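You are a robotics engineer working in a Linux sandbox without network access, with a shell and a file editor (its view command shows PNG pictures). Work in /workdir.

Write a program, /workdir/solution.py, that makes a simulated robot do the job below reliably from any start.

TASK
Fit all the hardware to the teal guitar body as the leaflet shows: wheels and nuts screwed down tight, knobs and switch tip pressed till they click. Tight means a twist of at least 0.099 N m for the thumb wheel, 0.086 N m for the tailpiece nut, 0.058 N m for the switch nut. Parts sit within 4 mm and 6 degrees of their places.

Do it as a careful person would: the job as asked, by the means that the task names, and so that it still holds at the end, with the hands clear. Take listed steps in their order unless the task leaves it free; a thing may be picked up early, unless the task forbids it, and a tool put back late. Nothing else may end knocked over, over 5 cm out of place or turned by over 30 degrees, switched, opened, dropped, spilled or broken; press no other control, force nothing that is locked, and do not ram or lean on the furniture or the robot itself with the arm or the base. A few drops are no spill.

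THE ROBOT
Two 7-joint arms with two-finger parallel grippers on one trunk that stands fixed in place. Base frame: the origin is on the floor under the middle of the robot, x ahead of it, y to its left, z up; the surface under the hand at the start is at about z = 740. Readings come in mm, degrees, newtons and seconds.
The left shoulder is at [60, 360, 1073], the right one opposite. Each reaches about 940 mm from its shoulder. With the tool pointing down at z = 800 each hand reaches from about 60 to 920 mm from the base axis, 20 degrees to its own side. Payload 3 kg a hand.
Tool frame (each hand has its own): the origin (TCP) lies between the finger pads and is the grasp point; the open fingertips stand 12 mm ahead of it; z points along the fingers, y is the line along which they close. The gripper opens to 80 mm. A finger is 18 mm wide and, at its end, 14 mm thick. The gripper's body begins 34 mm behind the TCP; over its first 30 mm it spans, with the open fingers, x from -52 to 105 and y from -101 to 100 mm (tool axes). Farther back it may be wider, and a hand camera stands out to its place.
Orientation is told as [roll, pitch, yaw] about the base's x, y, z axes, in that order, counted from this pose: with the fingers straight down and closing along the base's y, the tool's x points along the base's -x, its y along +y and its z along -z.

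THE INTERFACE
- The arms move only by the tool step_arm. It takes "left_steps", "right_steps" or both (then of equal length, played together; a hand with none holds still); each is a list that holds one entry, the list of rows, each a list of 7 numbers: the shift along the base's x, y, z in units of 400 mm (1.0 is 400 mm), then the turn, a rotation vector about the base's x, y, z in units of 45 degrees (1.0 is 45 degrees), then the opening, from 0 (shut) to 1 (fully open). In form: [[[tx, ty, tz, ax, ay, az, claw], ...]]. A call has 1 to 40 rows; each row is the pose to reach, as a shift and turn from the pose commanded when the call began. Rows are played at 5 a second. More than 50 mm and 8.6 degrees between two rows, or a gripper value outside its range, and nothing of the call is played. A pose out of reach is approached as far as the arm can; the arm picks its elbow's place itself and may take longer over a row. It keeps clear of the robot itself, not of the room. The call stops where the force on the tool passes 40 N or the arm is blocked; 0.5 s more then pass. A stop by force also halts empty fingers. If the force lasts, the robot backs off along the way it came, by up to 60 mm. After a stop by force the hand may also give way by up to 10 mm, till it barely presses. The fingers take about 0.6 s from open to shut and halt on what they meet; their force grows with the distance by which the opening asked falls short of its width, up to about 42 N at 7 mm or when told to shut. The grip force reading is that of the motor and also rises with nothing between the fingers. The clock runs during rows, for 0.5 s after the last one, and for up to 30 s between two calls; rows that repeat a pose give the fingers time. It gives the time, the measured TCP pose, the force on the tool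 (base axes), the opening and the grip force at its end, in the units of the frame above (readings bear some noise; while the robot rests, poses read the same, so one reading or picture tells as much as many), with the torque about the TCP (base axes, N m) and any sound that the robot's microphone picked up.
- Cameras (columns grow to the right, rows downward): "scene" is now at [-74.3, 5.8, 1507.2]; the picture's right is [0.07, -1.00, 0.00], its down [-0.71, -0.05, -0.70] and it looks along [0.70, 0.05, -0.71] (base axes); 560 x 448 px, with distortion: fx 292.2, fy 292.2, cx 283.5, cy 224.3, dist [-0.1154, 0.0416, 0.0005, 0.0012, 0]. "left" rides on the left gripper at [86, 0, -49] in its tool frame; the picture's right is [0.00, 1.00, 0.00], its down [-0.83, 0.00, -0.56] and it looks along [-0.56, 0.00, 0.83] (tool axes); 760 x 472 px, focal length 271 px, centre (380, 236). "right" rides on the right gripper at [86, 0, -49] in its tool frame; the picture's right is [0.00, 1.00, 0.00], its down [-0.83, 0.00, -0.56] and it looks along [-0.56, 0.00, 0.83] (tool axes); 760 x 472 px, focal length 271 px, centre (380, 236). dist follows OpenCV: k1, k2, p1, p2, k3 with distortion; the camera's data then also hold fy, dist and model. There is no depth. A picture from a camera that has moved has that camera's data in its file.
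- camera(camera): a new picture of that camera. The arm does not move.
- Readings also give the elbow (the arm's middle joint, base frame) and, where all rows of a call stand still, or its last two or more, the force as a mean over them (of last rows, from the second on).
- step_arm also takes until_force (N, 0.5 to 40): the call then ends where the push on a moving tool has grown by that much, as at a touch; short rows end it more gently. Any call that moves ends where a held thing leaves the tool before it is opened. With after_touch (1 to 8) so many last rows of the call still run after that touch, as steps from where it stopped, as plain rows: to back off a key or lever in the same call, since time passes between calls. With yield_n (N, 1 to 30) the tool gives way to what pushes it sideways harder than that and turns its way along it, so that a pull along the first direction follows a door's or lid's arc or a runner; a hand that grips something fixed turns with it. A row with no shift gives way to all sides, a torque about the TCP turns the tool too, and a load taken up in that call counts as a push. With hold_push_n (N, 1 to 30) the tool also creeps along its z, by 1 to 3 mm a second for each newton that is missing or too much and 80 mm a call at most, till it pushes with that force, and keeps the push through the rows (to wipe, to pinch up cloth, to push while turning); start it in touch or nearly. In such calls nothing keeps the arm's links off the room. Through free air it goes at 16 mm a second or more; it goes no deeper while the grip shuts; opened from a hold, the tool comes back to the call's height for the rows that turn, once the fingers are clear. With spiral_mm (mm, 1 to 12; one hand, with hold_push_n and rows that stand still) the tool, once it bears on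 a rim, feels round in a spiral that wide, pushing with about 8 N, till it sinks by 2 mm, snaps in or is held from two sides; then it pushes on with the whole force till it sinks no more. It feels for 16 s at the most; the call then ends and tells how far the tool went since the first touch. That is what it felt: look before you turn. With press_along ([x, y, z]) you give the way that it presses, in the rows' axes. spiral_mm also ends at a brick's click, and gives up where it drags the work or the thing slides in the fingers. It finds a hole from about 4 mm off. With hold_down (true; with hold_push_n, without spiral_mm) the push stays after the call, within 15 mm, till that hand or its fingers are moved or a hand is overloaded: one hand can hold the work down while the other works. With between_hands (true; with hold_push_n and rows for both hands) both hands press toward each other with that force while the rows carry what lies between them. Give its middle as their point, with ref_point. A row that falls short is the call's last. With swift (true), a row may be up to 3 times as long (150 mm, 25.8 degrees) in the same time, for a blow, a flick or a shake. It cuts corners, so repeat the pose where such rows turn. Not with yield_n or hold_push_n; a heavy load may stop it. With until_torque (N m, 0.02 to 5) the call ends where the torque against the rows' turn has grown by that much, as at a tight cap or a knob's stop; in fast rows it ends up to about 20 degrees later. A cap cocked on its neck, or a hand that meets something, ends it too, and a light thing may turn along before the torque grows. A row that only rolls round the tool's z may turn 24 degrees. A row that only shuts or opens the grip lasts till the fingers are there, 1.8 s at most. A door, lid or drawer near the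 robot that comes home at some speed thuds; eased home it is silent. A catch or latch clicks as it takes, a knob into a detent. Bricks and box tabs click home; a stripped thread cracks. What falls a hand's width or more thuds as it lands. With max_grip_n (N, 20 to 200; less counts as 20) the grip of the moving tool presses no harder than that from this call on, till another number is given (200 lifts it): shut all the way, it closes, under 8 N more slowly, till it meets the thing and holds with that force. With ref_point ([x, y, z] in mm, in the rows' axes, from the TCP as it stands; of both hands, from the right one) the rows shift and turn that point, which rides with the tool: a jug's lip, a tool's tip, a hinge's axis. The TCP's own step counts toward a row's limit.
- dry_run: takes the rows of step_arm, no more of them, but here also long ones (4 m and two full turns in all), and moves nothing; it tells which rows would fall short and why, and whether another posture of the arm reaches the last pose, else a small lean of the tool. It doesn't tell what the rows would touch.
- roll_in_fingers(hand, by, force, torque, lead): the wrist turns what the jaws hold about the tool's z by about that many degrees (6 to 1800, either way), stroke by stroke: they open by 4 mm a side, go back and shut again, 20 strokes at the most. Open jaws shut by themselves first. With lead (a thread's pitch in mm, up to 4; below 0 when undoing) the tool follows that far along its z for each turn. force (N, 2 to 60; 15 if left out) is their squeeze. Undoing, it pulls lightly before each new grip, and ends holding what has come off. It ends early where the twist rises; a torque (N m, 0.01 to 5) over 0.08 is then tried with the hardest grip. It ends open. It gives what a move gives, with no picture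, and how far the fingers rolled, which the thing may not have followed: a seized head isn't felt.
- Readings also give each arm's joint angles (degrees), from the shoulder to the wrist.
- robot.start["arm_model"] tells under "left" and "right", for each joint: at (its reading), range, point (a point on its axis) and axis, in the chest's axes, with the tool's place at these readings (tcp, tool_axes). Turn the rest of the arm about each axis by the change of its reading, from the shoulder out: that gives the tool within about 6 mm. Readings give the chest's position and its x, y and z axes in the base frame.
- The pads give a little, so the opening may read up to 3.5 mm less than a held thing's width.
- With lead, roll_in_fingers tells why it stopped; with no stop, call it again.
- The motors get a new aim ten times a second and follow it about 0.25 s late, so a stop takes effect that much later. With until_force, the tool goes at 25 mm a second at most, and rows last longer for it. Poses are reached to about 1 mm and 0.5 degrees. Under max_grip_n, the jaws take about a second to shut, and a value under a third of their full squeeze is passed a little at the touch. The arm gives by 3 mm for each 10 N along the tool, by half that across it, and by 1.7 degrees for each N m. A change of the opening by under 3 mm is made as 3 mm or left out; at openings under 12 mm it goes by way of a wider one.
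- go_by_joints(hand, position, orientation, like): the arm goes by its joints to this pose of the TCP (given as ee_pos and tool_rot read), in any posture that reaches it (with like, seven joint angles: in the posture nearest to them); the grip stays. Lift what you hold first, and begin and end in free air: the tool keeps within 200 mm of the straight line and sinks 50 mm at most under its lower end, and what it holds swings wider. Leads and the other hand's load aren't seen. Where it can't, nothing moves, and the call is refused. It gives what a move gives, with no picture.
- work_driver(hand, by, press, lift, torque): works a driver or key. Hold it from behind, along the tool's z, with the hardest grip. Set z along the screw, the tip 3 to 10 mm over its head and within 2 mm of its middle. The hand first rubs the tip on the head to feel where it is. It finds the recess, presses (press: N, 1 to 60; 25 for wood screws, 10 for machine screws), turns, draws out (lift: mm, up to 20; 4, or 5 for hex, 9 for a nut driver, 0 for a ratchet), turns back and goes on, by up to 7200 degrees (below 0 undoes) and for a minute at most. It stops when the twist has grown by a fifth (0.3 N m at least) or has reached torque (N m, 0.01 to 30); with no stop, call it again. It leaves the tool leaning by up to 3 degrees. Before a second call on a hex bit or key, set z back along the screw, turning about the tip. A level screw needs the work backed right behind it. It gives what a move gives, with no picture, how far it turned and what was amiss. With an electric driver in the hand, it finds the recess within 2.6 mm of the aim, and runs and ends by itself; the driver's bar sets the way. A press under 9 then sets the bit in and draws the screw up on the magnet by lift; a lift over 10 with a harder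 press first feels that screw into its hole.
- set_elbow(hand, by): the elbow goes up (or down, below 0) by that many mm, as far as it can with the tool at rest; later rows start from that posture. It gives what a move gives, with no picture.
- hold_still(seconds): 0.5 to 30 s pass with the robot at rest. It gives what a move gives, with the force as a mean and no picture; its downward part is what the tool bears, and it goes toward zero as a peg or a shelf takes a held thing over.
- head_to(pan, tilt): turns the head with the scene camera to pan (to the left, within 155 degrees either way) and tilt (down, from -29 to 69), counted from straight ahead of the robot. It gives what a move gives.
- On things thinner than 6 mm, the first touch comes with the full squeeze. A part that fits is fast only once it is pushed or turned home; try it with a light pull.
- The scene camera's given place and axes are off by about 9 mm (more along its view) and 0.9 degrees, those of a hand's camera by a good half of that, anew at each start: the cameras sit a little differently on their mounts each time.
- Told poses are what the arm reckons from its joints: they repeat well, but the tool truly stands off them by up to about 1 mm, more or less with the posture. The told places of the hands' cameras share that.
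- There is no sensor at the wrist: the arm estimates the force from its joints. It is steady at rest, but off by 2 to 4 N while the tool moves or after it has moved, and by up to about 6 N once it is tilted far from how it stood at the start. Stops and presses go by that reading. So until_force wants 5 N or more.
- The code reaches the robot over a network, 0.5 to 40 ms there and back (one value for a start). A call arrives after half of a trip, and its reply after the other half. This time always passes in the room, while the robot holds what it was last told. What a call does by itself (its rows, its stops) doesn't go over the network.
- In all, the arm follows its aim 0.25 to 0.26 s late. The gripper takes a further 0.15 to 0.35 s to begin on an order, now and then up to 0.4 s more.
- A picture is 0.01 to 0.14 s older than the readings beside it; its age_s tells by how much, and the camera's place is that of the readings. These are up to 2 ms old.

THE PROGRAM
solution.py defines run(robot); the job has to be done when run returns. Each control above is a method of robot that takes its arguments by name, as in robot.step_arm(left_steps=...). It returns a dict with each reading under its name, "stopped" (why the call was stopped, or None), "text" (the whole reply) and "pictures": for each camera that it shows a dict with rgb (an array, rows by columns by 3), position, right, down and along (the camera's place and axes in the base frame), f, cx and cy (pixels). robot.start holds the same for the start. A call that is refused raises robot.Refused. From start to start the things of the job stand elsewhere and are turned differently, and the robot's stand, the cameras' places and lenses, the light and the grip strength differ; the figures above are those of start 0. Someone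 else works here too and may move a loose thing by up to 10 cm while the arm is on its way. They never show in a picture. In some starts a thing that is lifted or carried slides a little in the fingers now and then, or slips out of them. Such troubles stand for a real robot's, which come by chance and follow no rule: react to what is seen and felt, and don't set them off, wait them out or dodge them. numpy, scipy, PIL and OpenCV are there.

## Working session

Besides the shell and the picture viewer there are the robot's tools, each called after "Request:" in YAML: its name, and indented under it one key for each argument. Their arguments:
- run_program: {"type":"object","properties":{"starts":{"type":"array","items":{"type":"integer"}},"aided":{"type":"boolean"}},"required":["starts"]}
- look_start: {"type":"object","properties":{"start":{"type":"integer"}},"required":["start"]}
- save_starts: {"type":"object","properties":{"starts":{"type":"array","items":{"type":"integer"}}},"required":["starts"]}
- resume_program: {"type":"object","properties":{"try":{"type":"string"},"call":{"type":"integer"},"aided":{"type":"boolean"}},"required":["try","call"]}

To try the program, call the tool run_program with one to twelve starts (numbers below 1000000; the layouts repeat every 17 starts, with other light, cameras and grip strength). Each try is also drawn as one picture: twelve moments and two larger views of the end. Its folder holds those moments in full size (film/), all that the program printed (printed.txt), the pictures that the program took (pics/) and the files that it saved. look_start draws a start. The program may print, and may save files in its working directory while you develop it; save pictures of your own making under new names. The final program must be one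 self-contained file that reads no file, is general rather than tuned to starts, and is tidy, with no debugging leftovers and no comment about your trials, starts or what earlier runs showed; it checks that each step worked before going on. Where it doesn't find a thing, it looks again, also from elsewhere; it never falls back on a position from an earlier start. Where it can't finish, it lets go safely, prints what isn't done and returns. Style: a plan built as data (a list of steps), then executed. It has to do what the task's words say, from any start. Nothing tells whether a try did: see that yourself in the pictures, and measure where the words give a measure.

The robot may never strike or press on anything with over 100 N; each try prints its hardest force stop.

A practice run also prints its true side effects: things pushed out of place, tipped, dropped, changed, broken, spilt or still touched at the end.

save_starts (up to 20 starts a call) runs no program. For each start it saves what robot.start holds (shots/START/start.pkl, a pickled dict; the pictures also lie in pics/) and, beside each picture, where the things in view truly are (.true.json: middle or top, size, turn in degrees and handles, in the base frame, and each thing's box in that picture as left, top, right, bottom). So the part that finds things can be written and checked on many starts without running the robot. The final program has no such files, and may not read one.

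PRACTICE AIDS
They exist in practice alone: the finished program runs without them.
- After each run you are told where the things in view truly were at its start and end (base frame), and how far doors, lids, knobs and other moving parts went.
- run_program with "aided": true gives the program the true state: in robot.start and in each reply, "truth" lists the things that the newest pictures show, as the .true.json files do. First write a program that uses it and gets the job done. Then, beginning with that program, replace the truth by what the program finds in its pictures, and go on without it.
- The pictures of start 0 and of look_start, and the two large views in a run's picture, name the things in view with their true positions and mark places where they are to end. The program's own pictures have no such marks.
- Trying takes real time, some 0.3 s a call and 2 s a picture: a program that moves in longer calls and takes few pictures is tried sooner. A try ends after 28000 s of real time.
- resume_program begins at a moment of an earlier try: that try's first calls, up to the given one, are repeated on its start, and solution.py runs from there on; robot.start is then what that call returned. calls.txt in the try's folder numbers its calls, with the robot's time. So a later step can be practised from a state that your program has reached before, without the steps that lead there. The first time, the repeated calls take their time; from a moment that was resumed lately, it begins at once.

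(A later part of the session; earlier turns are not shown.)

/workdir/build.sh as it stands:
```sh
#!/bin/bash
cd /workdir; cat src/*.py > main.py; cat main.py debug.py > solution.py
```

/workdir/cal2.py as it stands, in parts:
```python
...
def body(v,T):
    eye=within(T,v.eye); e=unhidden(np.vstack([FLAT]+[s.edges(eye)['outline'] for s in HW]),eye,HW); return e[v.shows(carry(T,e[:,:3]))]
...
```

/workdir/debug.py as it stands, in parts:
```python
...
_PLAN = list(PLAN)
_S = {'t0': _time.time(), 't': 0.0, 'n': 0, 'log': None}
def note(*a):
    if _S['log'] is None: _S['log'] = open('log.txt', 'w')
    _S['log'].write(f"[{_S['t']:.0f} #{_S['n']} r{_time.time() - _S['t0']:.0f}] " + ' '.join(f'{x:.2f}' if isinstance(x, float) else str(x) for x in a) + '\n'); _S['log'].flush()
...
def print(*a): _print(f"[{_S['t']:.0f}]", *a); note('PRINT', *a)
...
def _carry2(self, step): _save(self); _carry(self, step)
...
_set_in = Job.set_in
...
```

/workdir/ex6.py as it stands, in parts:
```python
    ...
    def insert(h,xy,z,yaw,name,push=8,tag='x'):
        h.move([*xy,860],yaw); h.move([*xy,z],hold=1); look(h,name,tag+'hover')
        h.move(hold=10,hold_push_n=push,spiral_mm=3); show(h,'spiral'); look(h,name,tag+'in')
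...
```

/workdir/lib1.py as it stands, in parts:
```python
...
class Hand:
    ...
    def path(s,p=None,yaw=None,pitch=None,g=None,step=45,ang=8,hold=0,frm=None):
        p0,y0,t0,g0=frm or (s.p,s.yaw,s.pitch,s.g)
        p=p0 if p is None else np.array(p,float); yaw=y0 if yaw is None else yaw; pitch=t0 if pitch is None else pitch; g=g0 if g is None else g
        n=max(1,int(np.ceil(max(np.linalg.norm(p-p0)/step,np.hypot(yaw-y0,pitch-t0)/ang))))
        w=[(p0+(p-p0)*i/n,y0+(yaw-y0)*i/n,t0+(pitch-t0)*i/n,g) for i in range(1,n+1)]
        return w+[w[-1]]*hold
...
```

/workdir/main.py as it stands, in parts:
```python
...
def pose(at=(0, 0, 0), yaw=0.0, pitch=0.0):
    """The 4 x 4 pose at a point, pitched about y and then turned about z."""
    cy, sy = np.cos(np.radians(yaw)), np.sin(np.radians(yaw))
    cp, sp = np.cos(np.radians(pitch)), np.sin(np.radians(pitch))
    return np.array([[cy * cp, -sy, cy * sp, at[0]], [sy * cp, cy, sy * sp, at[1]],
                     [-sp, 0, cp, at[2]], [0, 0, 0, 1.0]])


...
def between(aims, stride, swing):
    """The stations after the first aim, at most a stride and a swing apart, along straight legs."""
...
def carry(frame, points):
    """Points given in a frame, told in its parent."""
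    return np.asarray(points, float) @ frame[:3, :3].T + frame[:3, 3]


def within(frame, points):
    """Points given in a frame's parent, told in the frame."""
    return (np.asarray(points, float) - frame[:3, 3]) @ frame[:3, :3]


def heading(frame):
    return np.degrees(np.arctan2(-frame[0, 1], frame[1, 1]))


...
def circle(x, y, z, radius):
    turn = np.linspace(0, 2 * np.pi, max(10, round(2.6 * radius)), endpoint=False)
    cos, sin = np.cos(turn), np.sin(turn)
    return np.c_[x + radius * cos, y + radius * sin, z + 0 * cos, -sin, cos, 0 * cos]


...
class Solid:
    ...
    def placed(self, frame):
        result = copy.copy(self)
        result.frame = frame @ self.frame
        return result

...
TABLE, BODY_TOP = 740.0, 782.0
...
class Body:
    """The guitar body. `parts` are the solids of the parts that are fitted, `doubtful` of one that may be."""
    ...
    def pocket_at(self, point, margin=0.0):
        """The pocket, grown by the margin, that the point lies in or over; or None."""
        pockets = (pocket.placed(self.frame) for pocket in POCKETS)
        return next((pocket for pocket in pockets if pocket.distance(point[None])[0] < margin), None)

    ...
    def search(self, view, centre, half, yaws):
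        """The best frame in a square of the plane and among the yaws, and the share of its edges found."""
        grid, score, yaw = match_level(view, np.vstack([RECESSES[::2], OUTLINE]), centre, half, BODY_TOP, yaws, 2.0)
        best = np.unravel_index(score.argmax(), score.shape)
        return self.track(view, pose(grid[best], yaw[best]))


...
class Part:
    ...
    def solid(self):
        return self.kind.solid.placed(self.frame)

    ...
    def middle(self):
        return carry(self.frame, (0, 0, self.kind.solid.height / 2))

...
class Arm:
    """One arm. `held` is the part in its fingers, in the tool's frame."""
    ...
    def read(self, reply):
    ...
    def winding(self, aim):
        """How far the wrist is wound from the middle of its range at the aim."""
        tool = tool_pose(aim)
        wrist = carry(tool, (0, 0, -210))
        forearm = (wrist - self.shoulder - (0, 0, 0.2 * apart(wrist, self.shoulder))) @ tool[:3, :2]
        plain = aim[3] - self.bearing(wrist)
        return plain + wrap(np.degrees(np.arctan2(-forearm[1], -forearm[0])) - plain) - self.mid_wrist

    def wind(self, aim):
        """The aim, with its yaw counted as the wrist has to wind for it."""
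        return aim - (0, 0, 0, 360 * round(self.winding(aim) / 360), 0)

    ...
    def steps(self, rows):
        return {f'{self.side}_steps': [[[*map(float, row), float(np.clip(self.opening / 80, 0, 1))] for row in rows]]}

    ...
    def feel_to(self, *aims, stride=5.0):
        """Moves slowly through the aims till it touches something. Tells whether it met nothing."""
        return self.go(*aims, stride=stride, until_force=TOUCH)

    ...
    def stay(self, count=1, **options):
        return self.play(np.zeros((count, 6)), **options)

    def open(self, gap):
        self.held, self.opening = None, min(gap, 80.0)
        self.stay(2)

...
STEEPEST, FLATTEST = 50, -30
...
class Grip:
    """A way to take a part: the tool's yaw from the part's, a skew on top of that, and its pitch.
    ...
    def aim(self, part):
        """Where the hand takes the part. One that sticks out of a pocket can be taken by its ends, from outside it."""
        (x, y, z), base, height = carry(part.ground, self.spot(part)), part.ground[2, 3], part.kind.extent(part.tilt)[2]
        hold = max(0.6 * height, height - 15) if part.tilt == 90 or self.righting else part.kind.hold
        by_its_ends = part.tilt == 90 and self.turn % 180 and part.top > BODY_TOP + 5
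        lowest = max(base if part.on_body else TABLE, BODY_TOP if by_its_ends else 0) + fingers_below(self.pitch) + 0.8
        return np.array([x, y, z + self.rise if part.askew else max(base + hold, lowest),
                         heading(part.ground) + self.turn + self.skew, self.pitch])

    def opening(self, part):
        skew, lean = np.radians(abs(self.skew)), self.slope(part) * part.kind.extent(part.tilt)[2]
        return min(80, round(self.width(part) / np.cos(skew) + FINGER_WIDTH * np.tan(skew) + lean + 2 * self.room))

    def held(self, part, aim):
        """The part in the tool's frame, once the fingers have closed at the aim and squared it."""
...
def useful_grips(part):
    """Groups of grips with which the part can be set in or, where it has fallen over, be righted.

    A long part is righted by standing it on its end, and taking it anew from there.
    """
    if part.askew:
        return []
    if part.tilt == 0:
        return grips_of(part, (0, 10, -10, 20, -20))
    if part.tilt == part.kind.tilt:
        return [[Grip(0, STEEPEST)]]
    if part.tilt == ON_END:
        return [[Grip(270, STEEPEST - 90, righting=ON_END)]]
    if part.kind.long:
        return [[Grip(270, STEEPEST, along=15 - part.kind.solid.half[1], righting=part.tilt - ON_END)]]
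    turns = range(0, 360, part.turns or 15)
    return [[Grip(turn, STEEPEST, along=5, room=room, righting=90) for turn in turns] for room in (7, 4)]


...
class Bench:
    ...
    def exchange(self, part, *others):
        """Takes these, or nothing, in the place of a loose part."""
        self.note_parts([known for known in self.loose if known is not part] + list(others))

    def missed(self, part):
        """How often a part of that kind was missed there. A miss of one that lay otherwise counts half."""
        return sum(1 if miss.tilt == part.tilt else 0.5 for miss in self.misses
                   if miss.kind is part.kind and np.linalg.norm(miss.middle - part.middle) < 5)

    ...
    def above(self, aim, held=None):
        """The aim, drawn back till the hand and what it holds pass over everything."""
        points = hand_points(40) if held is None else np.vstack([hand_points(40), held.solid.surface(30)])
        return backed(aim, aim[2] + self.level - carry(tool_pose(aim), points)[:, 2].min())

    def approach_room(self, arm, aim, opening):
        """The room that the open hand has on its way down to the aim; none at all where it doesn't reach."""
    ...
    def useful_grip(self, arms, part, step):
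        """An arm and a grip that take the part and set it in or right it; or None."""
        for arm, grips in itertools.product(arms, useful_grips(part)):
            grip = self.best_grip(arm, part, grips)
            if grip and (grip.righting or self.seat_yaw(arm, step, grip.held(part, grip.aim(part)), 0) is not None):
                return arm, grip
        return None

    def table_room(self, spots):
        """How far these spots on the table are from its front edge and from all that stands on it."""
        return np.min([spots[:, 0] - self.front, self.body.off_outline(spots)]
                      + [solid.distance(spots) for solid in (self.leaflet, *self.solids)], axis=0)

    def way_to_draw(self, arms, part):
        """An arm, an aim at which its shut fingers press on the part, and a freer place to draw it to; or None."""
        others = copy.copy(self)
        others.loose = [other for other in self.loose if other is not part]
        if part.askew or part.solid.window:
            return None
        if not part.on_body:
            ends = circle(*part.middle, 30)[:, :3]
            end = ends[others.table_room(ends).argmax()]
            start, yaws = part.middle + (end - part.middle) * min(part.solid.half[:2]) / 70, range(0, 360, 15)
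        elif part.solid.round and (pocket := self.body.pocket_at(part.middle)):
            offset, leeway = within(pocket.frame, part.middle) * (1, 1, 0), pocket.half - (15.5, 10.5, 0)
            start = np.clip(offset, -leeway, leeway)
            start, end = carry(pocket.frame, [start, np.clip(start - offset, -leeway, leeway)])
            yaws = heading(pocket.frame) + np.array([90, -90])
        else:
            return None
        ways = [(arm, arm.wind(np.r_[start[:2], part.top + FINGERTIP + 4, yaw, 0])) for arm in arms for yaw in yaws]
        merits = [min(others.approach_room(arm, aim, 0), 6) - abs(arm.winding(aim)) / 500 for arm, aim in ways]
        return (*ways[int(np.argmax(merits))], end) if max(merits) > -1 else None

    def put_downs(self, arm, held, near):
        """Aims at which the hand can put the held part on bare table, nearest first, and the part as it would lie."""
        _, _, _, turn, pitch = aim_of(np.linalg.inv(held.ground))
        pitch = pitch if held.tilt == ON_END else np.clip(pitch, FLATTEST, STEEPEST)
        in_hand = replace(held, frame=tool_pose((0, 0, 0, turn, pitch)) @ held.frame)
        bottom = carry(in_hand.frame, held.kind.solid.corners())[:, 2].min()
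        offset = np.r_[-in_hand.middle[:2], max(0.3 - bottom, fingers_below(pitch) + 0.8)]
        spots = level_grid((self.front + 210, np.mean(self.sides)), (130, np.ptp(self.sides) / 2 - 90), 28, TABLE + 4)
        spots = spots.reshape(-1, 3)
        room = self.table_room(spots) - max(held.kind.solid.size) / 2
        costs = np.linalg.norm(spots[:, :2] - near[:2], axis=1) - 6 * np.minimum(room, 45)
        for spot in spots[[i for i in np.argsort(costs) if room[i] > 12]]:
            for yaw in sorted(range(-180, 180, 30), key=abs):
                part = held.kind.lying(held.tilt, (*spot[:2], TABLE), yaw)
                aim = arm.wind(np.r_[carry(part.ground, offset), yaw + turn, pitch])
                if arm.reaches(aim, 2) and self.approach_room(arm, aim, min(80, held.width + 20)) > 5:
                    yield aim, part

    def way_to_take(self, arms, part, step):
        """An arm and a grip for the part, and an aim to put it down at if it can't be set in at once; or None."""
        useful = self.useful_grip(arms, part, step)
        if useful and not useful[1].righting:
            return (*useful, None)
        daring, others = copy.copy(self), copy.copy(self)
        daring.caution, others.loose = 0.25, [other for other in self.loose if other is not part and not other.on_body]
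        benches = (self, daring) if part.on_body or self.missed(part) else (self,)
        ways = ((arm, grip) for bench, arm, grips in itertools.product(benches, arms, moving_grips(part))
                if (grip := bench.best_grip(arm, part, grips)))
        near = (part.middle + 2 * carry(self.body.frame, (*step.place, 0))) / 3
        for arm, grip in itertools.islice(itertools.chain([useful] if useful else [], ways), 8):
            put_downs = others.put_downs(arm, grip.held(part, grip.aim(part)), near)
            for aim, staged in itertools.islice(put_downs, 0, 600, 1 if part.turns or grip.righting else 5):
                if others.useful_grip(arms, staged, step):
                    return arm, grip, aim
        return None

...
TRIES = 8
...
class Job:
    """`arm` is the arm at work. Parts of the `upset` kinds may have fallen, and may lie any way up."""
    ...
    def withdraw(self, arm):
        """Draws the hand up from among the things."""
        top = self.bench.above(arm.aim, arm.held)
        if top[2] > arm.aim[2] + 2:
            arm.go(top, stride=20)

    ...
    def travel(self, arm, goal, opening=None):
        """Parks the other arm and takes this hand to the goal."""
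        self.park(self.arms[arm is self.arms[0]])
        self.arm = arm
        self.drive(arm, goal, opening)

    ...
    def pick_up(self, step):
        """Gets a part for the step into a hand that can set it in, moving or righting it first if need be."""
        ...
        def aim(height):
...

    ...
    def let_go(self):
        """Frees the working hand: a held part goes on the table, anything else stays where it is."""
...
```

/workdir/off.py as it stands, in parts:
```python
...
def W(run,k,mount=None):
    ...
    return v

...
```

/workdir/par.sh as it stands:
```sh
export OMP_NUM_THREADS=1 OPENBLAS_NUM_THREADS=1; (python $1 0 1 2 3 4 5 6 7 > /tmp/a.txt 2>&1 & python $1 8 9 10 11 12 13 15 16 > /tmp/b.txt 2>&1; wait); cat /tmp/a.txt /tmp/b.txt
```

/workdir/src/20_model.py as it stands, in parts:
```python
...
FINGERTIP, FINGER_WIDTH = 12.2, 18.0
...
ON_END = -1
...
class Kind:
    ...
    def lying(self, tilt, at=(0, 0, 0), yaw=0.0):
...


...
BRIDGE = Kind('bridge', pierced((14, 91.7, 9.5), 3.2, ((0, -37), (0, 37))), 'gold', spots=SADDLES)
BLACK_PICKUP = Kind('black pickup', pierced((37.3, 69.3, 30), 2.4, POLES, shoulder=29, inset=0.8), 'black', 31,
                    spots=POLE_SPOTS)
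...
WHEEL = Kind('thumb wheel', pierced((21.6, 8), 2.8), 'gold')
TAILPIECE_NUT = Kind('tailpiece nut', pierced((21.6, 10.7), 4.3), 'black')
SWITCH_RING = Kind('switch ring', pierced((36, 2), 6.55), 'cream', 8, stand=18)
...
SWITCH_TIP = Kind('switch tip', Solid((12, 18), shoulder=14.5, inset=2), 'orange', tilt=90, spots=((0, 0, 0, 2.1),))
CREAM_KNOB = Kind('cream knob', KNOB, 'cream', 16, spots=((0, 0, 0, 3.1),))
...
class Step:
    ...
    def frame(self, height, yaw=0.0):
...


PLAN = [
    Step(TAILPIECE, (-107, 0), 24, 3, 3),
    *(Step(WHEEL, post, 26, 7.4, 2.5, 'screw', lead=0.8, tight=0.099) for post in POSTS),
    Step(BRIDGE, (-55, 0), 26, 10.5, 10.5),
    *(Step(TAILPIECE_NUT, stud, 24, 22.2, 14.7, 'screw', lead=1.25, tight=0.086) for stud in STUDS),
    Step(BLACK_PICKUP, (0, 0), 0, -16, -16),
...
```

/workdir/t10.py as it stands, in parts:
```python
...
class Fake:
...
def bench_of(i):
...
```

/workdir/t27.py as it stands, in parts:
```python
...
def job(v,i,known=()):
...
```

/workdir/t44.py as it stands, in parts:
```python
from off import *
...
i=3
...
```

```bash
cd /workdir; cat > /tmp/e.py <<'E'
import sys; sys.path.insert(0,'/workdir'); from ed import *
sub('60','Grip(270, STEEPEST - 90,','Grip(90, STEEPEST - 90,')
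sub('60','Grip(270, STEEPEST, along=15 - part.kind.solid.half[1],','Grip(90, STEEPEST, along=part.kind.solid.half[1] - 15,')
E
python3 /tmp/e.py; ./build.sh; python3 t44.py;  time ./par.sh t43.py | cut -c1-220
```

```text
Grip(turn=90, pitch=50, skew=0.0, along=np.float64(36.85), room=7.0, righting=91, wall=0, rise=0.0) [516.09 273.43 755.54 150.    50.  ] -inf
-1 [[-0.77 -0.64  0.   18.6 ]
 [-0.   -0.   -1.    5.9 ]
 [ 0.64 -0.77 -0.   32.49]
 [ 0.    0.    0.    1.  ]] [ -6.64  -0.    88.7    0.   -40.  ]
[541.51 255.23 829.     0.   -40.  ] [548.14 255.23 828.7   90.   -40.  ] [-inf, np.float64(27.75575487717399)] [548.14 207.75 885.29  90.   -40.  ]
[542.4  258.55 829.   -30.   -40.  ] [548.14 255.23 828.7   60.   -40.  ] [-inf, 30] [524.4  214.11 885.29  60.   -40.  ]
[544.83 260.98 829.   -60.   -40.  ] [548.14 255.23 828.7   30.   -40.  ] [np.float64(29.847703058687763), np.float64(29.847703058687763)] [507.02 231.49 885.29  30.   -40.  ]
[548.14 261.87 829.   -90.   -40.  ] [548.14 255.23 828.7    0.   -40.  ] [30, 30] [500.66 255.23 885.29   0.   -40.  ]
[ 551.46  260.98  829.   -120.    -40.  ] [548.14 255.23 828.7  -30.   -40.  ] [30, -inf] [507.02 278.97 885.29 -30.   -40.  ]
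[ 553.89  258.55  829.   -150.    -40.  ] [548.14 255.23 828.7  -60.   -40.  ] [30, -inf] [524.4  296.35 885.29 -60.   -40.  ]
[625.51 339.23 829.     0.   -40.  ] [632.14 339.23 828.7   90.   -40.  ] [-inf, -inf] [632.14 291.75 885.29  90.   -40.  ]
[626.4  342.55 829.   -30.   -40.  ] [632.14 339.23 828.7   60.   -40.  ] [30, -inf] [608.4  298.11 885.29  60.   -40.  ]
0 tailpiece 0s l t90 p50->[638, 472, 829, -30, -40] | l t-1 p-40->[643, 505, 756, 90, 50] | ERR 0 -9.6 | l t0 p0
0 bridge 0s l t180 p0->[531, 468, 753, 60, 0] | l t180 p50->[537, 478, 817, -120, -40] | l t-1 p-40->[531, 499, 756, 90, 50] | ERR 0 -10.8 | l t0 p0
1 tailpiece 1s l t180 p50->[560, 525, 756, -90, 50] | l t180 p50->[564, 504, 829, -120, -40] | l t-1 p-40->[560, 532, 756, 90, 50] | ERR 0 -9.6 | l t0 p0
1 bridge 1s l t90 p0->[560, 495, 753, -120, 0] | l t90 p50->[552, 500, 817, -30, -40] | l t-1 p-40->[560, 526, 756, 90, 50] | ERR 0 -10.8 | l t0 p0
2 tailpiece 0s l t90 p0->[584, 257, 753, -90, 0] | l t90 p50->[578, 257, 829, 0, -40] | r t-1 p-40->[548, 285, 756, 180, 50] | ERR 0 -9.6 | l t0 p0
2 bridge 3s l t180 p-20->[571, 315, 756, -60, -20] | l t180 p50->[338, 239, 817, -120, -40] | r t-1 p-40->[306, 245, 756, 150, 50] | ERR 0 -10.8 | l t0 p10
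3 tailpiece 0s l t180 p50->[548, 265, 829, -90, -40] | r t-1 p-40->[539, 283, 756, 180, 50] | ERR 0 -9.6 | l t0 p0
3 bridge 1s l t90 p10->[576, 255, 755, 60, 10] | l t90 p50->[568, 255, 817, 0, -40] | r t-1 p-40->[545, 283, 756, 180, 50] | ERR 0 -10.8 | l t0 p0
4 tailpiece 3s l t90 p0->[634, 494, 753, -90, 0] | l t90 p50->[628, 283, 829, 0, -40] | l t-1 p46->[634, 270, 756, 90, 46] | l t-1 p-40->[634, 516, 756, 90, 50] | ERR 0 -9.6 | l t0 p0
4 bridge 7s l t180 p50->[634, 294, 817, -90, -40] | l t-1 p46->[634, 283, 756, -90, 46] | l t-1 p46->[634, 283, 756, -90, 46] | l t-1 p46->[634, 283, 756, -90, 46] | l t-1 p46->[634, 283, 756, -90, 46]
5 tailpiece 0s l t180 p50->[556, 216, 829, -90, -40] | r t-1 p-40->[547, 262, 756, 180, 50] | ERR 0 -9.6 | l t0 p0
5 bridge 1s l t90 p0->[500, 206, 753, -120, 0] | l t90 p50->[492, 206, 817, 0, -40] | r t-1 p-40->[301, 178, 756, 180, 50] | ERR 0 -10.8 | r t0 p10
6 tailpiece 0s l t90 p-20->[584, 429, 756, -120, -20] | l t90 p50->[579, 433, 829, -30, -40] | l t-1 p-40->[584, 466, 756, 90, 50] | ERR 0 -9.6 | l t0 p0
6 bridge 0s l t180 p0->[528, 205, 753, -90, 0] | l t180 p50->[528, 216, 817, -90, -40] | r t-1 p-40->[530, 221, 756, 150, 50] | ERR 0 -10.8 | l t0 p0
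7 tailpiece 7s l t180 p0->[684, 255, 753, -60, 0] | l t180 p50->[689, 263, 829, -120, -40] | l t-1 p46->[692, 268, 756, 60, 46] | l t-1 p46->[692, 268, 756, 60, 46] | l t-1 p46->[692, 268, 756, 60, 46]
7 bridge 6s l t90 p0->[628, 255, 753, -90, 0] | l t90 p50->[648, 255, 817, 0, -40] | l t-1 p46->[656, 255, 756, 90, 46] | l t-1 p46->[656, 255, 756, 90, 46] | l t-1 p46->[656, 255, 756, 90, 46]
8 tailpiece 0s l t90 p0->[501, 345, 753, 60, 0] | l t90 p50->[497, 351, 829, -60, -40] | l t-1 p-40->[501, 382, 756, 90, 50] | ERR 0 -9.6 | l t0 p0
8 bridge 0s l t180 p0->[473, 345, 753, 60, 0] | l t180 p50->[510, 350, 817, -150, -40] | l t-1 p-40->[473, 376, 756, 90, 50] | ERR 0 -10.8 | l t0 p0
9 tailpiece 0s l t180 p50->[690, 515, 829, -120, -40] | l t-1 p-40->[685, 543, 756, 90, 50] | ERR 0 -9.6 | l t0 p0
9 bridge 0s l t90 p0->[517, 310, 753, 30, 0] | l t90 p50->[510, 315, 817, -30, -40] | r t-1 p-40->[558, -391, 756, 120, 50] | ERR 0 -10.8 | r t0 p0
10 tailpiece 0s l t90 p0->[487, 423, 753, 60, 0] | l t90 p50->[481, 427, 829, -30, -40] | l t-1 p-40->[487, 460, 756, 90, 50] | ERR 0 -9.6 | l t0 p0
10 bridge 3s l t180 p10->[487, 453, 755, -90, 10] | l t180 p50->[492, 433, 817, -120, -40] | l t-1 p-40->[487, 454, 756, 90, 50] | ERR 0 -10.8 | l t0 p0
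11 tailpiece 1s l t180 p0->[757, 524, 753, -90, 0] | l t180 p50->[538, 588, 829, -120, -40] | l t-1 p-40->[725, 505, 756, -150, 50] | ERR 0 -9.6 | l t0 p0
11 bridge 0s l t90 p0->[729, 552, 753, -60, 0] | l t90 p50->[721, 556, 817, -30, -40] | l t-1 p-40->[713, 579, 756, 120, 50] | ERR 0 -10.8 | l t0 p0
12 tailpiece 0s l t90 p50->[677, 259, 829, -30, -40] | r t-1 p-40->[422, 256, 756, 180, 50] | ERR 0 -9.6 | l t0 p10
12 bridge 1s l t180 p-20->[431, 256, 756, -150, -20] | r t180 p50->[450, 250, 817, 30, -40] | l t-1 p-40->[447, 255, 756, 60, 50] | ERR 0 -10.8 | l t0 p0
13 tailpiece 0s l t180 p0->[584, 206, 753, -90, 0] | l t180 p50->[584, 216, 829, -90, -40] | r t-1 p-40->[552, 225, 756, 150, 50] | ERR 0 -9.6 | l t0 p0
13 bridge 1s l t90 p0->[500, 430, 753, 60, 0] | l t90 p50->[575, 206, 817, 0, -40] | r t-1 p-40->[529, 222, 756, 150, 50] | ERR 0 -10.8 | l t0 p0
15 tailpiece 0s l t180 p50->[595, 300, 829, -90, -40] | r t-1 p-40->[716, -434, 756, 120, 50] | ERR 0 -9.6 | r t0 p0
15 bridge 0s l t90 p-10->[595, 318, 755, 60, -10] | l t90 p50->[586, 290, 817, 0, -40] | r t-1 p-40->[719, -439, 756, 120, 50] | ERR 0 -10.8 | r t0 p0
16 tailpiece 0s l t90 p50->[382, 241, 829, -90, -40] | r t-1 p-40->[345, 234, 756, 180, 50] | ERR 0 -9.6 | l t0 p0
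16 bridge 3s l t180 p50->[550, 318, 756, 60, 50] | l t180 p50->[382, 161, 817, -90, -40] | r t-1 p-40->[356, 165, 756, 150, 50] | ERR 0 -10.8 | l t0 p0
real	0m33.860s
user	0m47.394s
sys	0m0.527s
```

```bash
cd /workdir; cat > t44.py <<'E'
from off import *
import t10,main,sys
i=4
B=t10.bench_of(i); R=t10.Fake(i); arms=[Arm(R,'left'),Arm(R,'right')]; B.level+=32
k=BRIDGE; p=next(p for p in B.loose if p.kind is k); q=k.lying(ON_END,(634,283,740),-90); B.exchange(p,q)
u=B.useful_grip(arms,q,PLAN[3]); print(u)
g=useful_grips(q)[0][0]; print(g.aim(q),[B.approach_room(a,a.wind(g.aim(q)),g.opening(q)) for a in arms])
h=g.held(q,g.aim(q)); B.exchange(q)
for a in arms: print(len(list(B.put_downs(a,h,q.middle))))
print([(p.kind.name,p.middle.round()) for p in B.loose], B.front)
E
python3 t44.py
```

```text
(<main.Arm object at 0x7f5f64ba6a50>, Grip(turn=90, pitch=-40, skew=0.0, along=0.0, room=7.0, righting=-1, wall=0, rise=0.0))
[634.  283.  816.7   0.  -40. ] [np.float64(7.0), np.float64(7.0)]
27
0
[('gold pickup', array([557., 365., 755.])), ('pickup ring', array([385., 276., 744.])), ('black pickup', array([405., 350., 755.])), ('pickup ring', array([434., 481., 744.])), ('tailpiece', array([782., 163., 746.])), ('switch ring', array([ 405., -399.,  759.])), ('thumb wheel', array([ 494., -247.,  744.])), ('tailpiece nut', array([ 382., -281.,  745.])), ('thumb wheel', array([ 539., -422.,  744.])), ('tailpiece nut', array([ 447., -285.,  745.])), ('cream knob', array([ 476., -377.,  748.])), ('cream knob', array([ 618., -384.,  748.])), ('black knob', array([ 555., -327.,  748.])), ('black knob', array([ 615., -254.,  748.])), ('switch nut', array([ 652., -318.,  744.])), ('switch tip', array([ 500., -467.,  746.]))] 302.36504028345433
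```

```bash
cd /workdir; cat >> t44.py <<'E'
for aim,s in B.put_downs(arms[0],h,q.middle): print(aim, heading(s.ground), s.tilt, B.useful_grip(arms,s,PLAN[3]) is not None)
B.exchange(q,q); print(B.way_to_take(arms,q,PLAN[3]))
E
python3 t44.py | tail -29
```

```text
[('gold pickup', array([557., 365., 755.])), ('pickup ring', array([385., 276., 744.])), ('black pickup', array([405., 350., 755.])), ('pickup ring', array([434., 481., 744.])), ('tailpiece', array([782., 163., 746.])), ('switch ring', array([ 405., -399.,  759.])), ('thumb wheel', array([ 494., -247.,  744.])), ('tailpiece nut', array([ 382., -281.,  745.])), ('thumb wheel', array([ 539., -422.,  744.])), ('tailpiece nut', array([ 447., -285.,  745.])), ('cream knob', array([ 476., -377.,  748.])), ('cream knob', array([ 618., -384.,  748.])), ('black knob', array([ 555., -327.,  748.])), ('black knob', array([ 615., -254.,  748.])), ('switch nut', array([ 652., -318.,  744.])), ('switch tip', array([ 500., -467.,  746.]))] 302.36504028345433
[634.37 510.2  755.54  90.    50.  ] -0.0 0 True
[618.94 506.06 755.54 120.    50.  ] 29.999999999999996 0 True
[606.37 510.2  755.54  90.    50.  ] -0.0 0 True
[590.94 506.06 755.54 120.    50.  ] 29.999999999999996 0 True
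[634.37 538.2  755.54  90.    50.  ] -0.0 0 True
[618.94 534.06 755.54 120.    50.  ] 29.999999999999996 0 True
[ 607.65  491.92  755.54 -150.     50.  ] 119.99999999999999 0 True
[634.37 476.5  755.54 -90.    50.  ] -180.0 0 True
[606.37 538.2  755.54  90.    50.  ] -0.0 0 True
[590.94 534.06 755.54 120.    50.  ] 29.999999999999996 0 True
[ 618.94  312.63  755.54 -120.     50.  ] 150.0 0 True
[634.37 308.5  755.54 -90.    50.  ] -180.0 0 True
[578.37 538.2  755.54  90.    50.  ] -0.0 0 True
[562.94 534.06 755.54 120.    50.  ] 29.999999999999996 0 True
[ 562.94  480.63  755.54 -120.     50.  ] 150.0 0 True
[634.37 482.2  755.54  90.    50.  ] -0.0 0 True
[618.94 478.06 755.54 120.    50.  ] 29.999999999999996 0 True
[578.37 510.2  755.54  90.    50.  ] -0.0 0 True
[562.94 506.06 755.54 120.    50.  ] 29.999999999999996 0 True
[606.37 482.2  755.54  90.    50.  ] -0.0 0 True
[590.94 478.06 755.54 120.    50.  ] 29.999999999999996 0 True
[550.37 510.2  755.54  90.    50.  ] -0.0 0 True
[565.79 506.06 755.54  60.    50.  ] -29.999999999999996 0 True
[534.94 506.06 755.54 120.    50.  ] 29.999999999999996 0 True
[550.37 538.2  755.54  90.    50.  ] -0.0 0 True
[534.94 534.06 755.54 120.    50.  ] 29.999999999999996 0 True
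[565.79 480.63 755.54 -60.    50.  ] -150.0 0 True
(<main.Arm object at 0x7fbc7a6caa50>, Grip(turn=90, pitch=-40, skew=0.0, along=0.0, room=7.0, righting=-1, wall=0, rise=0.0), array([606.37, 510.2 , 755.54,  90.  ,  50.  ]))
```

```bash
cd /workdir; cat > /tmp/e.py <<'E'
import sys; sys.path.insert(0,'/workdir'); from ed import *
sub('60','Grip(90, STEEPEST - 90,','Grip(90, STEEPEST - 90, along=-6,')
sub('60','''        hold = max(0.6 * height, height - 15) if part.tilt == 90 or self.righting else part.kind.hold
''','''        hold = max(0.6 * height, height - 15) if part.tilt % 180 or self.righting else part.kind.hold
''')
sub('60','''                if others.useful_grip(arms, staged, step):''','''                if others.useful_grip([arm] if staged.tilt == ON_END else arms, staged, step):''')
E
python3 /tmp/e.py; ./build.sh; time ./par.sh t43.py | sed 's/\[[^]]*\]//g' | cut -c1-220; ./par.sh t10.py | cut -c1-200
```

```text
0 tailpiece 0s l t90 p50-> | l t-1 p-40-> | ERR 0 -3.6 | l t0 p0
0 bridge 0s l t180 p0-> | l t180 p50-> | l t-1 p-40-> | ERR 0 -4.8 | l t0 p0
1 tailpiece 1s l t180 p50-> | l t180 p50-> | l t-1 p-40-> | ERR 0 -3.6 | l t0 p0
1 bridge 1s l t90 p0-> | l t90 p50-> | l t-1 p-40-> | ERR 0 -4.8 | l t0 p0
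2 tailpiece 0s l t90 p0-> | l t90 p50-> | l t-1 p-40-> | ERR 0 -3.6 | l t0 p0
2 bridge 4s l t180 p-20-> | l t180 p50-> | l t-1 p-40-> | ERR 0 -4.8 | l t0 p0
3 tailpiece 0s l t180 p50-> | l t-1 p-40-> | ERR 0 -3.6 | l t0 p0
3 bridge 1s l t90 p10-> | l t90 p50-> | l t-1 p-40-> | ERR 0 -4.8 | l t0 p0
4 tailpiece 1s l t90 p0-> | l t90 p50-> | l t-1 p-40-> | ERR 0 -3.6 | l t0 p0
4 bridge 1s l t180 p50-> | l t-1 p-40-> | ERR 0 -4.8 | l t0 p0
5 tailpiece 0s l t180 p50-> | l t-1 p-40-> | ERR 0 -3.6 | l t0 p0
5 bridge 0s l t90 p0-> | l t90 p50-> | l t-1 p-40-> | ERR 0 -4.8 | l t0 p0
6 tailpiece 0s l t90 p-20-> | l t90 p50-> | l t-1 p-40-> | ERR 0 -3.6 | l t0 p0
6 bridge 0s l t180 p0-> | l t180 p50-> | l t-1 p-40-> | ERR 0 -4.8 | l t0 p0
7 tailpiece 0s l t180 p0-> | l t180 p50-> | l t-1 p-40-> | ERR 0 -3.6 | l t0 p0
7 bridge 1s l t90 p0-> | l t90 p50-> | l t-1 p-40-> | ERR 0 -4.8 | l t0 p0
8 tailpiece 0s l t90 p0-> | l t90 p50-> | l t-1 p-40-> | ERR 0 -3.6 | l t0 p0
8 bridge 0s l t180 p0-> | l t180 p50-> | l t-1 p-40-> | ERR 0 -4.8 | l t0 p0
9 tailpiece 0s l t180 p50-> | l t-1 p-40-> | ERR 0 -3.6 | l t0 p0
9 bridge 0s l t90 p0-> | l t90 p50-> | l t-1 p-40-> | ERR 0 -4.8 | l t0 p0
10 tailpiece 0s l t90 p0-> | l t90 p50-> | l t-1 p-40-> | ERR 0 -3.6 | l t0 p0
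10 bridge 3s l t180 p10-> | l t180 p50-> | l t-1 p-40-> | ERR 0 -4.8 | l t0 p0
11 tailpiece 1s l t180 p0-> | l t180 p50-> | l t-1 p-40-> | ERR 0 -3.6 | l t0 p0
11 bridge 0s l t90 p0-> | l t90 p50-> | l t-1 p-40-> | ERR 0 -4.8 | l t0 p0
12 tailpiece 0s l t90 p50-> | l t-1 p-40-> | ERR 0 -3.6 | l t0 p0
12 bridge 2s l t180 p-20-> | r t180 p50-> | r t-1 p-40-> | ERR 0 -4.8 | l t0 p10
13 tailpiece 0s l t180 p0-> | l t180 p50-> | l t-1 p-40-> | ERR 0 -3.6 | l t0 p0
13 bridge 1s l t90 p0-> | l t90 p50-> | l t-1 p-40-> | ERR 0 -4.8 | l t0 p0
15 tailpiece 0s l t180 p50-> | l t-1 p-40-> | ERR 0 -3.6 | l t0 p0
15 bridge 0s l t90 p-10-> | l t90 p50-> | l t-1 p-40-> | ERR 0 -4.8 | l t0 p0
16 tailpiece 0s l t90 p50-> | l t-1 p-40-> | ERR 0 -3.6 | l t0 p0
16 bridge 4s l t180 p50-> | l t180 p50-> | l t-1 p-40-> | ERR 0 -4.8 | l t0 p0
0 8 black pickup[929. 378.] l t0 p-28 s0 a-4 r7 [779. 272. 771.  -0. -28.] 0s | FAIL switch nut [ 934.3  -290.38] | switch tip[ 594. -228.] r t0 p0 s0 a0 r7 [ 531. -204.  753.  -30.    0.] 0s
1 9 tailpiece[926. 437.] l t270 p50 s-50 a-30 r7 [784. 297. 756.  90.  50.] 1s | thumb wheel[ 655. -215.] r t135 p10 s0 a0 r7 None 1s | tailpiece nut[ 694. -296.] r t210 p20 s0 a0 r7 None 1s | switch 
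2 9 bridge[739. 208.] l t90 p-20 s-50 a30 r7 [610. 272. 756.  30. -20.] 3s | black pickup[352. 410.] l t270 p10 s0 a0 r7 None 0s | switch tip[ 299. -328.] r t270 p20 s0 a0 r7 [ 500. -247.  756.  180. 
3 7 thumb wheel[ 352. -336.] r t75 p10 s0 a0 r7 None 0s | bridge[687. 244.] l t90 p10 s20 a0 r7 [604. 255. 755.  60.  10.] 0s | black pickup[343. 373.] l t270 p10 s0 a0 r7 None 0s | switch tip[ 635. -
4 7 tailpiece[782. 163.] l t270 p0 s0 a-15 r7 [627. 270. 753.  60.  -0.] 0s | bridge[773. 388.] l t270 p-28 s0 a0 r7 [634. 283. 756.  30. -28.] 0s
5 7 thumb wheel[ 279. -168.] r t225 p10 s0 a0 r7 None 0s | gold pickup[326. 305.] l t0 p10 s0 a0 r7 None 0s | switch ring[ 359. -366.] r t105 p10 s0 a0 r7 None 0s | switch tip[ 568. -302.] r t90 p0 s0
6 6 tailpiece[753. 271.] l t90 p-20 s0 a0 r7 None 0s | tailpiece nut[ 338. -311.] r t255 p10 s0 a0 r7 None 0s | black pickup[322. 393.] l t90 p10 s0 a0 r7 None 0s | switch tip[ 575. -332.] r t90 p0 s0
7 7 switch tip[ 635. -250.] r t180 p0 s0 a0 r7 [ 628. -249.  753.   90.    0.] 0s
8 7 thumb wheel[ 344. -278.] r t90 p10 s0 a0 r7 None 0s | black pickup[319. 340.] l t180 p20 s0 a0 r7 None 0s | gold pickup[748. 284.] l t270 p-20 s0 a0 r7 None 0s | pickup ring[710. 172.] l t90 p0 s0
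9 7 
10 9 bridge[799. 171.] l t270 p10 s50 a-30 r7 [472. 397. 755.  60.  10.] 2s | tailpiece nut[ 814. -365.] r t90 p-10 s0 a0 r7 None 0s
11 8 thumb wheel[ 637. -364.] r t315 p10 s0 a0 r7 None 1s | tailpiece nut[ 594. -238.] r t165 p20 s0 a0 r7 None 2s
12 7 tailpiece[841. 322.] l t270 p-10 s0 a0 r7 None 0s | bridge[828. 236.] l t90 p-20 s-20 a0 r7 [683. 256. 756.   0. -20.] 0s | switch tip[ 684. -413.] r t270 p0 s0 a0 r7 [ 627. -248.  753.  150.   -
13 7 tailpiece nut[ 332. -433.] r t90 p10 s0 a0 r7 None 0s | pickup ring[316. 197.] l t90 p10 s0 a0 r7 None 0s | switch ring[ 352. -345.] r t75 p10 s0 a0 r7 None 0s | switch tip[ 399. -436.] r t270 p0
15 7 tailpiece[861. 315.] l t90 p20 s0 a0 r7 None 0s | bridge[821. 108.] l t90 p-10 s20 a0 r7 [595. 290. 755.  30. -10.] 0s | switch tip[ 501. -394.] r t0 p0 s0 a0 r7 [ 651. -354.  753.  -60.   -0.] 0
16 9 thumb wheel[ 360. -373.] r t255 p10 s0 a0 r7 None 0s | bridge[770. 138.] l t270 p50 s50 a0 r7 [382. 234. 756.  90.  50.] 3s | tailpiece nut[ 308. -297.] r t135 p10 s0 a0 r7 None 0s | cream knob[ 
real	0m15.132s
user	0m27.717s
sys	0m0.588s
```

```bash
cd /workdir; cat > /tmp/e.py <<'E'
import sys; sys.path.insert(0,'/workdir'); from ed import *
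sub('60','''        benches = (self, daring) if part.on_body or self.missed(part) else (self,)
''','''        benches = (self, daring) if part.on_body or self.missed(part) or not self.way_to_draw(arms, part) else (self,)
''')
sub('60','''        """An arm and a grip for the part, and an aim to put it down at if it can't be set in at once; or None."""
''','''        """An arm and a grip for the part, and an aim to put it down at if it can't be set in at once; or None.

        Grips with little to spare are left out while the part may still be drawn clear.
        """
''')
E
python3 /tmp/e.py; ./build.sh; ./par.sh t10.py | grep -o "FAIL[^|]*"
cat > t45.py <<'E'
from t27 import *
v=W('027_start29',17); i=45%17
J=job(v,i); B=J.bench; B.body=Body(pose((660,81.6,782),-89))
for st in PLAN[:5]: B.body.parts[st]=st.kind.solid.placed(st.frame(st.seat))
R=t10.Fake(i); arms=[Arm(R,'right'),Arm(R,'left')]
for k,t,at in ((TAILPIECE_NUT,0,(177.6,-60)),(TAILPIECE_NUT,0,(170,-58)),(WHEEL,0,(63,115)),(WHEEL,0,(63,-114.5)),(SWITCH_TIP,90,(63,-110)),(SWITCH_TIP,90,(166,-58)),(BLACK_PICKUP,0,(-208,0)),(SWITCH_RING,0,(-87,-170)),(BRIDGE,0,(-196,0)),(CREAM_KNOB,90,(187,55))):
    p=k.lying(t,(*carry(B.body.frame,(*at,0))[:2],740),-89); B.loose=[p]; t0=time.time()
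    w=B.way_to_take(arms,p,next(s for s in PLAN if s.kind is k)); d=B.way_to_draw(arms,p)
    print(k.name,at,w and (w[0].side,w[1].pitch,w[1].along,w[1].skew),d and (d[0].side,within(B.body.frame,d[1][:3]),d[1][3],within(B.body.frame,d[2]),B.approach_room(d[0],d[1],0)),f'{time.time()-t0:.0f}s')
E
python3 t45.py
```

```text
tailpiece nut (177.6, -60) None ('left', array([182.18, -60.64, -15.1 ]), np.float64(-90.0), array([207.31, -64.14, -36.65]), np.float64(3.5072058989098767)) 9s
tailpiece nut (170, -58) None None 18s
thumb wheel (63, 115) None None 13s
thumb wheel (63, -114.5) None ('left', array([  62.92, -119.13,  -17.8 ]), np.float64(0.0), array([  62.48, -144.5 ,  -38.  ]), np.float64(1.3394329341360915)) 14s
switch tip (63, -110) None None 30s
switch tip (166, -58) None None 22s
black pickup (-208, 0) ('left', 0, 0, 0) ('left', array([-215.99,   -0.18,    4.2 ]), np.float64(-45.0), array([-237.99,   -0.68,  -27.  ]), np.float64(4.0)) 0s
switch ring (-87, -170) ('right', 0, 0, 0) ('left', array([ -79.47, -171.67,  -23.8 ]), np.float64(-15.0), array([ -57.72, -176.51,  -41.  ]), np.float64(4.0)) 1s
bridge (-196, 0) None ('left', array([-199.  ,   -0.07,  -16.3 ]), np.float64(-90.0), array([-225.99,   -0.68,  -37.25]), np.float64(2.099641591242298)) 5s
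cream knob (187, 55) None ('right', array([192.2 ,  54.28,  -1.3 ]), np.float64(90.0), array([216.71,  50.86, -29.75]), np.float64(4.009875247272937)) 7s
```

```bash
cd /workdir; cat > /tmp/e.py <<'E'
import sys; sys.path.insert(0,'/workdir'); from ed import *
between('60','    def way_to_draw(','    def put_downs(','''    def way_to_draw(self, arms, part):
        """An arm, an aim at which its shut fingers press on the part, and a freer place to draw them to; or None."""
        others, pocket = copy.copy(self), self.body.pocket_at(part.middle)
        others.loose = [other for other in self.loose if other is not part]
        if part.askew or part.solid.window or part.on_body and not (pocket and part.solid.round):
            return None
        if part.on_body:
            offset, leeway = within(pocket.frame, part.middle) * (1, 1, 0), pocket.half - (15.5, 10.5, 0)
            start = np.clip(offset, -leeway, leeway)
            start, end = carry(pocket.frame, [start, np.clip(start - offset, -leeway, leeway)])
            starts, yaws = [start], heading(pocket.frame) + np.array([90, -90])
        else:
            ends = circle(*part.middle, 36)[:, :3]
            end = ends[others.table_room(ends).argmax()]
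            starts, yaws = np.linspace(part.middle, end, 11)[1:4], range(0, 360, 15)
        for start in starts:
            ways = [(arm, arm.wind(np.r_[start[:2], part.top + FINGERTIP + 4, yaw, 0])) for arm in arms for yaw in yaws]
            merits = [min(others.approach_room(arm, aim, 0), 6) - abs(arm.winding(aim)) / 500 for arm, aim in ways]
            if max(merits) > (-1 if start is starts[-1] or part.on_body else 2):
                return (*ways[int(np.argmax(merits))], end)
        return None

''')
sub('60',"starts, yaws = np.linspace(part.middle, end, 11)[1:4], range","starts, yaws = list(np.linspace(part.middle, end, 11)[1:4]), range")
sub('60',"(-1 if start is starts[-1] or part.on_body else 2)","(-1 if start is starts[-1] else 2)")
E
python3 /tmp/e.py; ./build.sh; sed -i 's/w=B.way_to_take(arms,p,next(s for s in PLAN if s.kind is k))/w=None/' t45.py; python3 t45.py
```

```text
tailpiece nut (177.6, -60) None ('left', array([181.18, -60.42, -15.1 ]), np.float64(-90.0), array([213.35, -64.23, -36.65]), np.float64(2.550714363965575)) 0s
tailpiece nut (170, -58) None ('right', array([180.73, -59.27, -15.1 ]), np.float64(75.0), array([205.75, -62.23, -36.65]), np.float64(1.763879595015527)) 0s
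thumb wheel (63, 115) None None 0s
thumb wheel (63, -114.5) None ('left', array([  62.87, -121.7 ,  -17.8 ]), np.float64(0.0), array([  62.37, -150.49,  -38.  ]), np.float64(3.7385528416560216)) 0s
switch tip (63, -110) None ('left', array([  62.81, -120.8 ,  -13.8 ]), np.float64(0.0), array([  62.37, -145.99,  -36.  ]), np.float64(4.146550674213023)) 0s
switch tip (166, -58) None None 0s
black pickup (-208, 0) None ('left', array([-211.6 ,   -0.06,    4.2 ]), np.float64(-45.0), array([-244.  ,   -0.57,  -27.  ]), np.float64(4.0)) 0s
switch ring (-87, -170) None ('left', array([ -83.42, -170.42,  -23.8 ]), np.float64(0.0), array([ -51.25, -174.23,  -41.  ]), np.float64(4.0)) 0s
bridge (-196, 0) None ('left', array([-199.6 ,   -0.06,  -16.3 ]), np.float64(-90.0), array([-232.  ,   -0.57,  -37.25]), np.float64(2.700123949072073)) 0s
cream knob (187, 55) None ('right', array([190.54,  54.34,  -1.3 ]), np.float64(90.0), array([222.39,  48.39, -29.75]), np.float64(3.295367999397286)) 0s
```

```bash
cd /workdir; cat >> debug.py <<'E'

CASES = {}
class _Skip(Exception): pass
def _stage(job, arm, case, rng):
    b = job.bench; held = arm.held
    if case[0] == 'roll':
        aim = next(b.put_downs(arm, held, arm.aim))[0]; aim = np.r_[aim[:2], TABLE + 100, aim[3], 0]; job.travel(arm, aim)
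        ax = arm.tool[:3, 0] * case[1] / 45; rows = [np.r_[0, 0, 0, ax * k / 10] for k in range(1, 11)]
        arm.robot.step_arm(**arm.steps(rows)); arm.opening = 50
        arm.robot.step_arm(**arm.steps(np.zeros((6, 6)))); arm.read(arm.robot.step_arm(**arm.steps([-r for r in rows])))
    elif case[0] == 'at':
        at = carry(b.body.frame, case[1:]); aim = arm.aim.copy(); aim[:3] += at - carry(arm.tool, held.frame[:3, 3]); aim = arm.wind(aim)
        job.travel(arm, b.above(aim, held)); arm.feel_to(aim); arm.open(arm.gap + 6); job.withdraw(arm)
    else:
        at = carry(b.body.frame, (rng.uniform(-170, 170), rng.uniform(-135, 105), 0)); way = carry(pose(yaw=rng.uniform(0, 360)), (1, 0, 0))
        aim = arm.wind(b.above(np.r_[at - 60 * way, arm.aim[3:]], held)); job.travel(arm, aim); v = rng.uniform(5, 30)
        st = [[*map(float, way * v * k / 400), 0., 0., 0., 0. if k < 2 else min(1, (arm.gap + 10) / 80)] for k in range(1, 6)]
        arm.read(arm.robot.step_arm(**{f'{arm.side}_steps': [st]})); arm.opening = arm.gap; arm.stay(3)
    arm.held = None; note('STAGED', held.kind.name, case, arm.aim)
_run0 = run
def run(robot):
    import os, re
    global TRIES
    k = int(re.search(r'start(\d+)', os.getcwd())[1])
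    if k not in CASES: return _run0(robot)
    rng, plan = np.random.default_rng(k + SEED), CASES[k]; TRIES = 7
    for st in _PLAN:
        if st.finish == 'screw': object.__setattr__(st, 'finish', 'rest'); object.__setattr__(st, 'seat', st.start)
    for f in ('start', 'seat'): object.__setattr__(_PLAN[3], f, 15.4 if 1 in dict(plan) else 2.5)
    PLAN[:] = [_PLAN[i] for i, _ in plan]; todo = {_PLAN[i]: list(c) for i, c in plan}
    def set_in(self, arm, step):
        if not todo[step] or _time.time() - _S['t0'] > 3000: return _set_in(self, arm, step)
        _stage(self, arm, todo[step].pop(0), rng); _S['tries'] = 0; _S['mishap'] = arm.aim[:3]; raise _Skip
    recover = Job.recover
    def recover2(self, step, mishap):
        _S['tries'] = _S.get('tries', 0) + 1
        if _S['tries'] > 4 or _time.time() - _S['t0'] > 3900: raise KeyboardInterrupt
        done = recover(self, step, mishap)
        note('TRUTH', [(t['name'], np.round(t['centre']).tolist(), within(self.bench.body.frame, t['centre']).round().tolist(), t['tilt']) for t in _S.get('truth') or [] if t['name'].endswith(step.kind.name)])
        return done
    def carry_out(self, step):
        pick = Job.pick_up
        while True:
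            if _S.get('mishap') is not None:
                def first(s, m=_S.pop('mishap')):
                    del self.pick_up
                    if self.recover(s, m): print('fell into place'); todo[s].clear(); raise _Skip
                    return self.pick_up(s)
                self.pick_up = first
            try: return _carry2(self, step)
            except _Skip:
                if _S.get('mishap') is None: return
                print('staged', step.kind.name)
            except (Trouble, KeyboardInterrupt) as e: print('FAILED', e); self.let_go(); _S['tries'] = 0; return
    Job.set_in, Job.recover, Job.carry_out = set_in, recover2, carry_out
    _run0(robot)
SEED = 0
R = ('rnd',)
E
./build.sh; cat >> solution.py <<'E'
CASES = {35: [(0, [('roll', 65), R, ('roll', -65), R])], 36: [(3, [('roll', 65), ('roll', -65), R, R])],
 37: [(0, []), (1, []), (2, []), (3, [R] * 5)], 38: [(3, [R, ('roll', 75), R, R, R])], 39: [(0, [R] * 6)],
 40: [(13, []), (14, [('at', -25.4, -121.5, 3), R, R, R, R])], 41: [(1, [R] * 6)], 44: [(0, []), (1, [R] * 6)],
 45: [(5, [('at', 176, -60, 5), ('at', 63, -117, 5), R, R, R])], 42: [(10, [R] * 3), (11, [R] * 4)], 43: [(12, [R] * 5)],
 46: [(6, [R] * 2), (7, [R] * 2), (8, [R] * 3)]}
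E
python3 -c "import solution"; python3 -m pyflakes main.py 2>/dev/null | grep -v "'note'"; mkdir -p src_029; cp src/*.py src_029/
```

```text
(no output)
```

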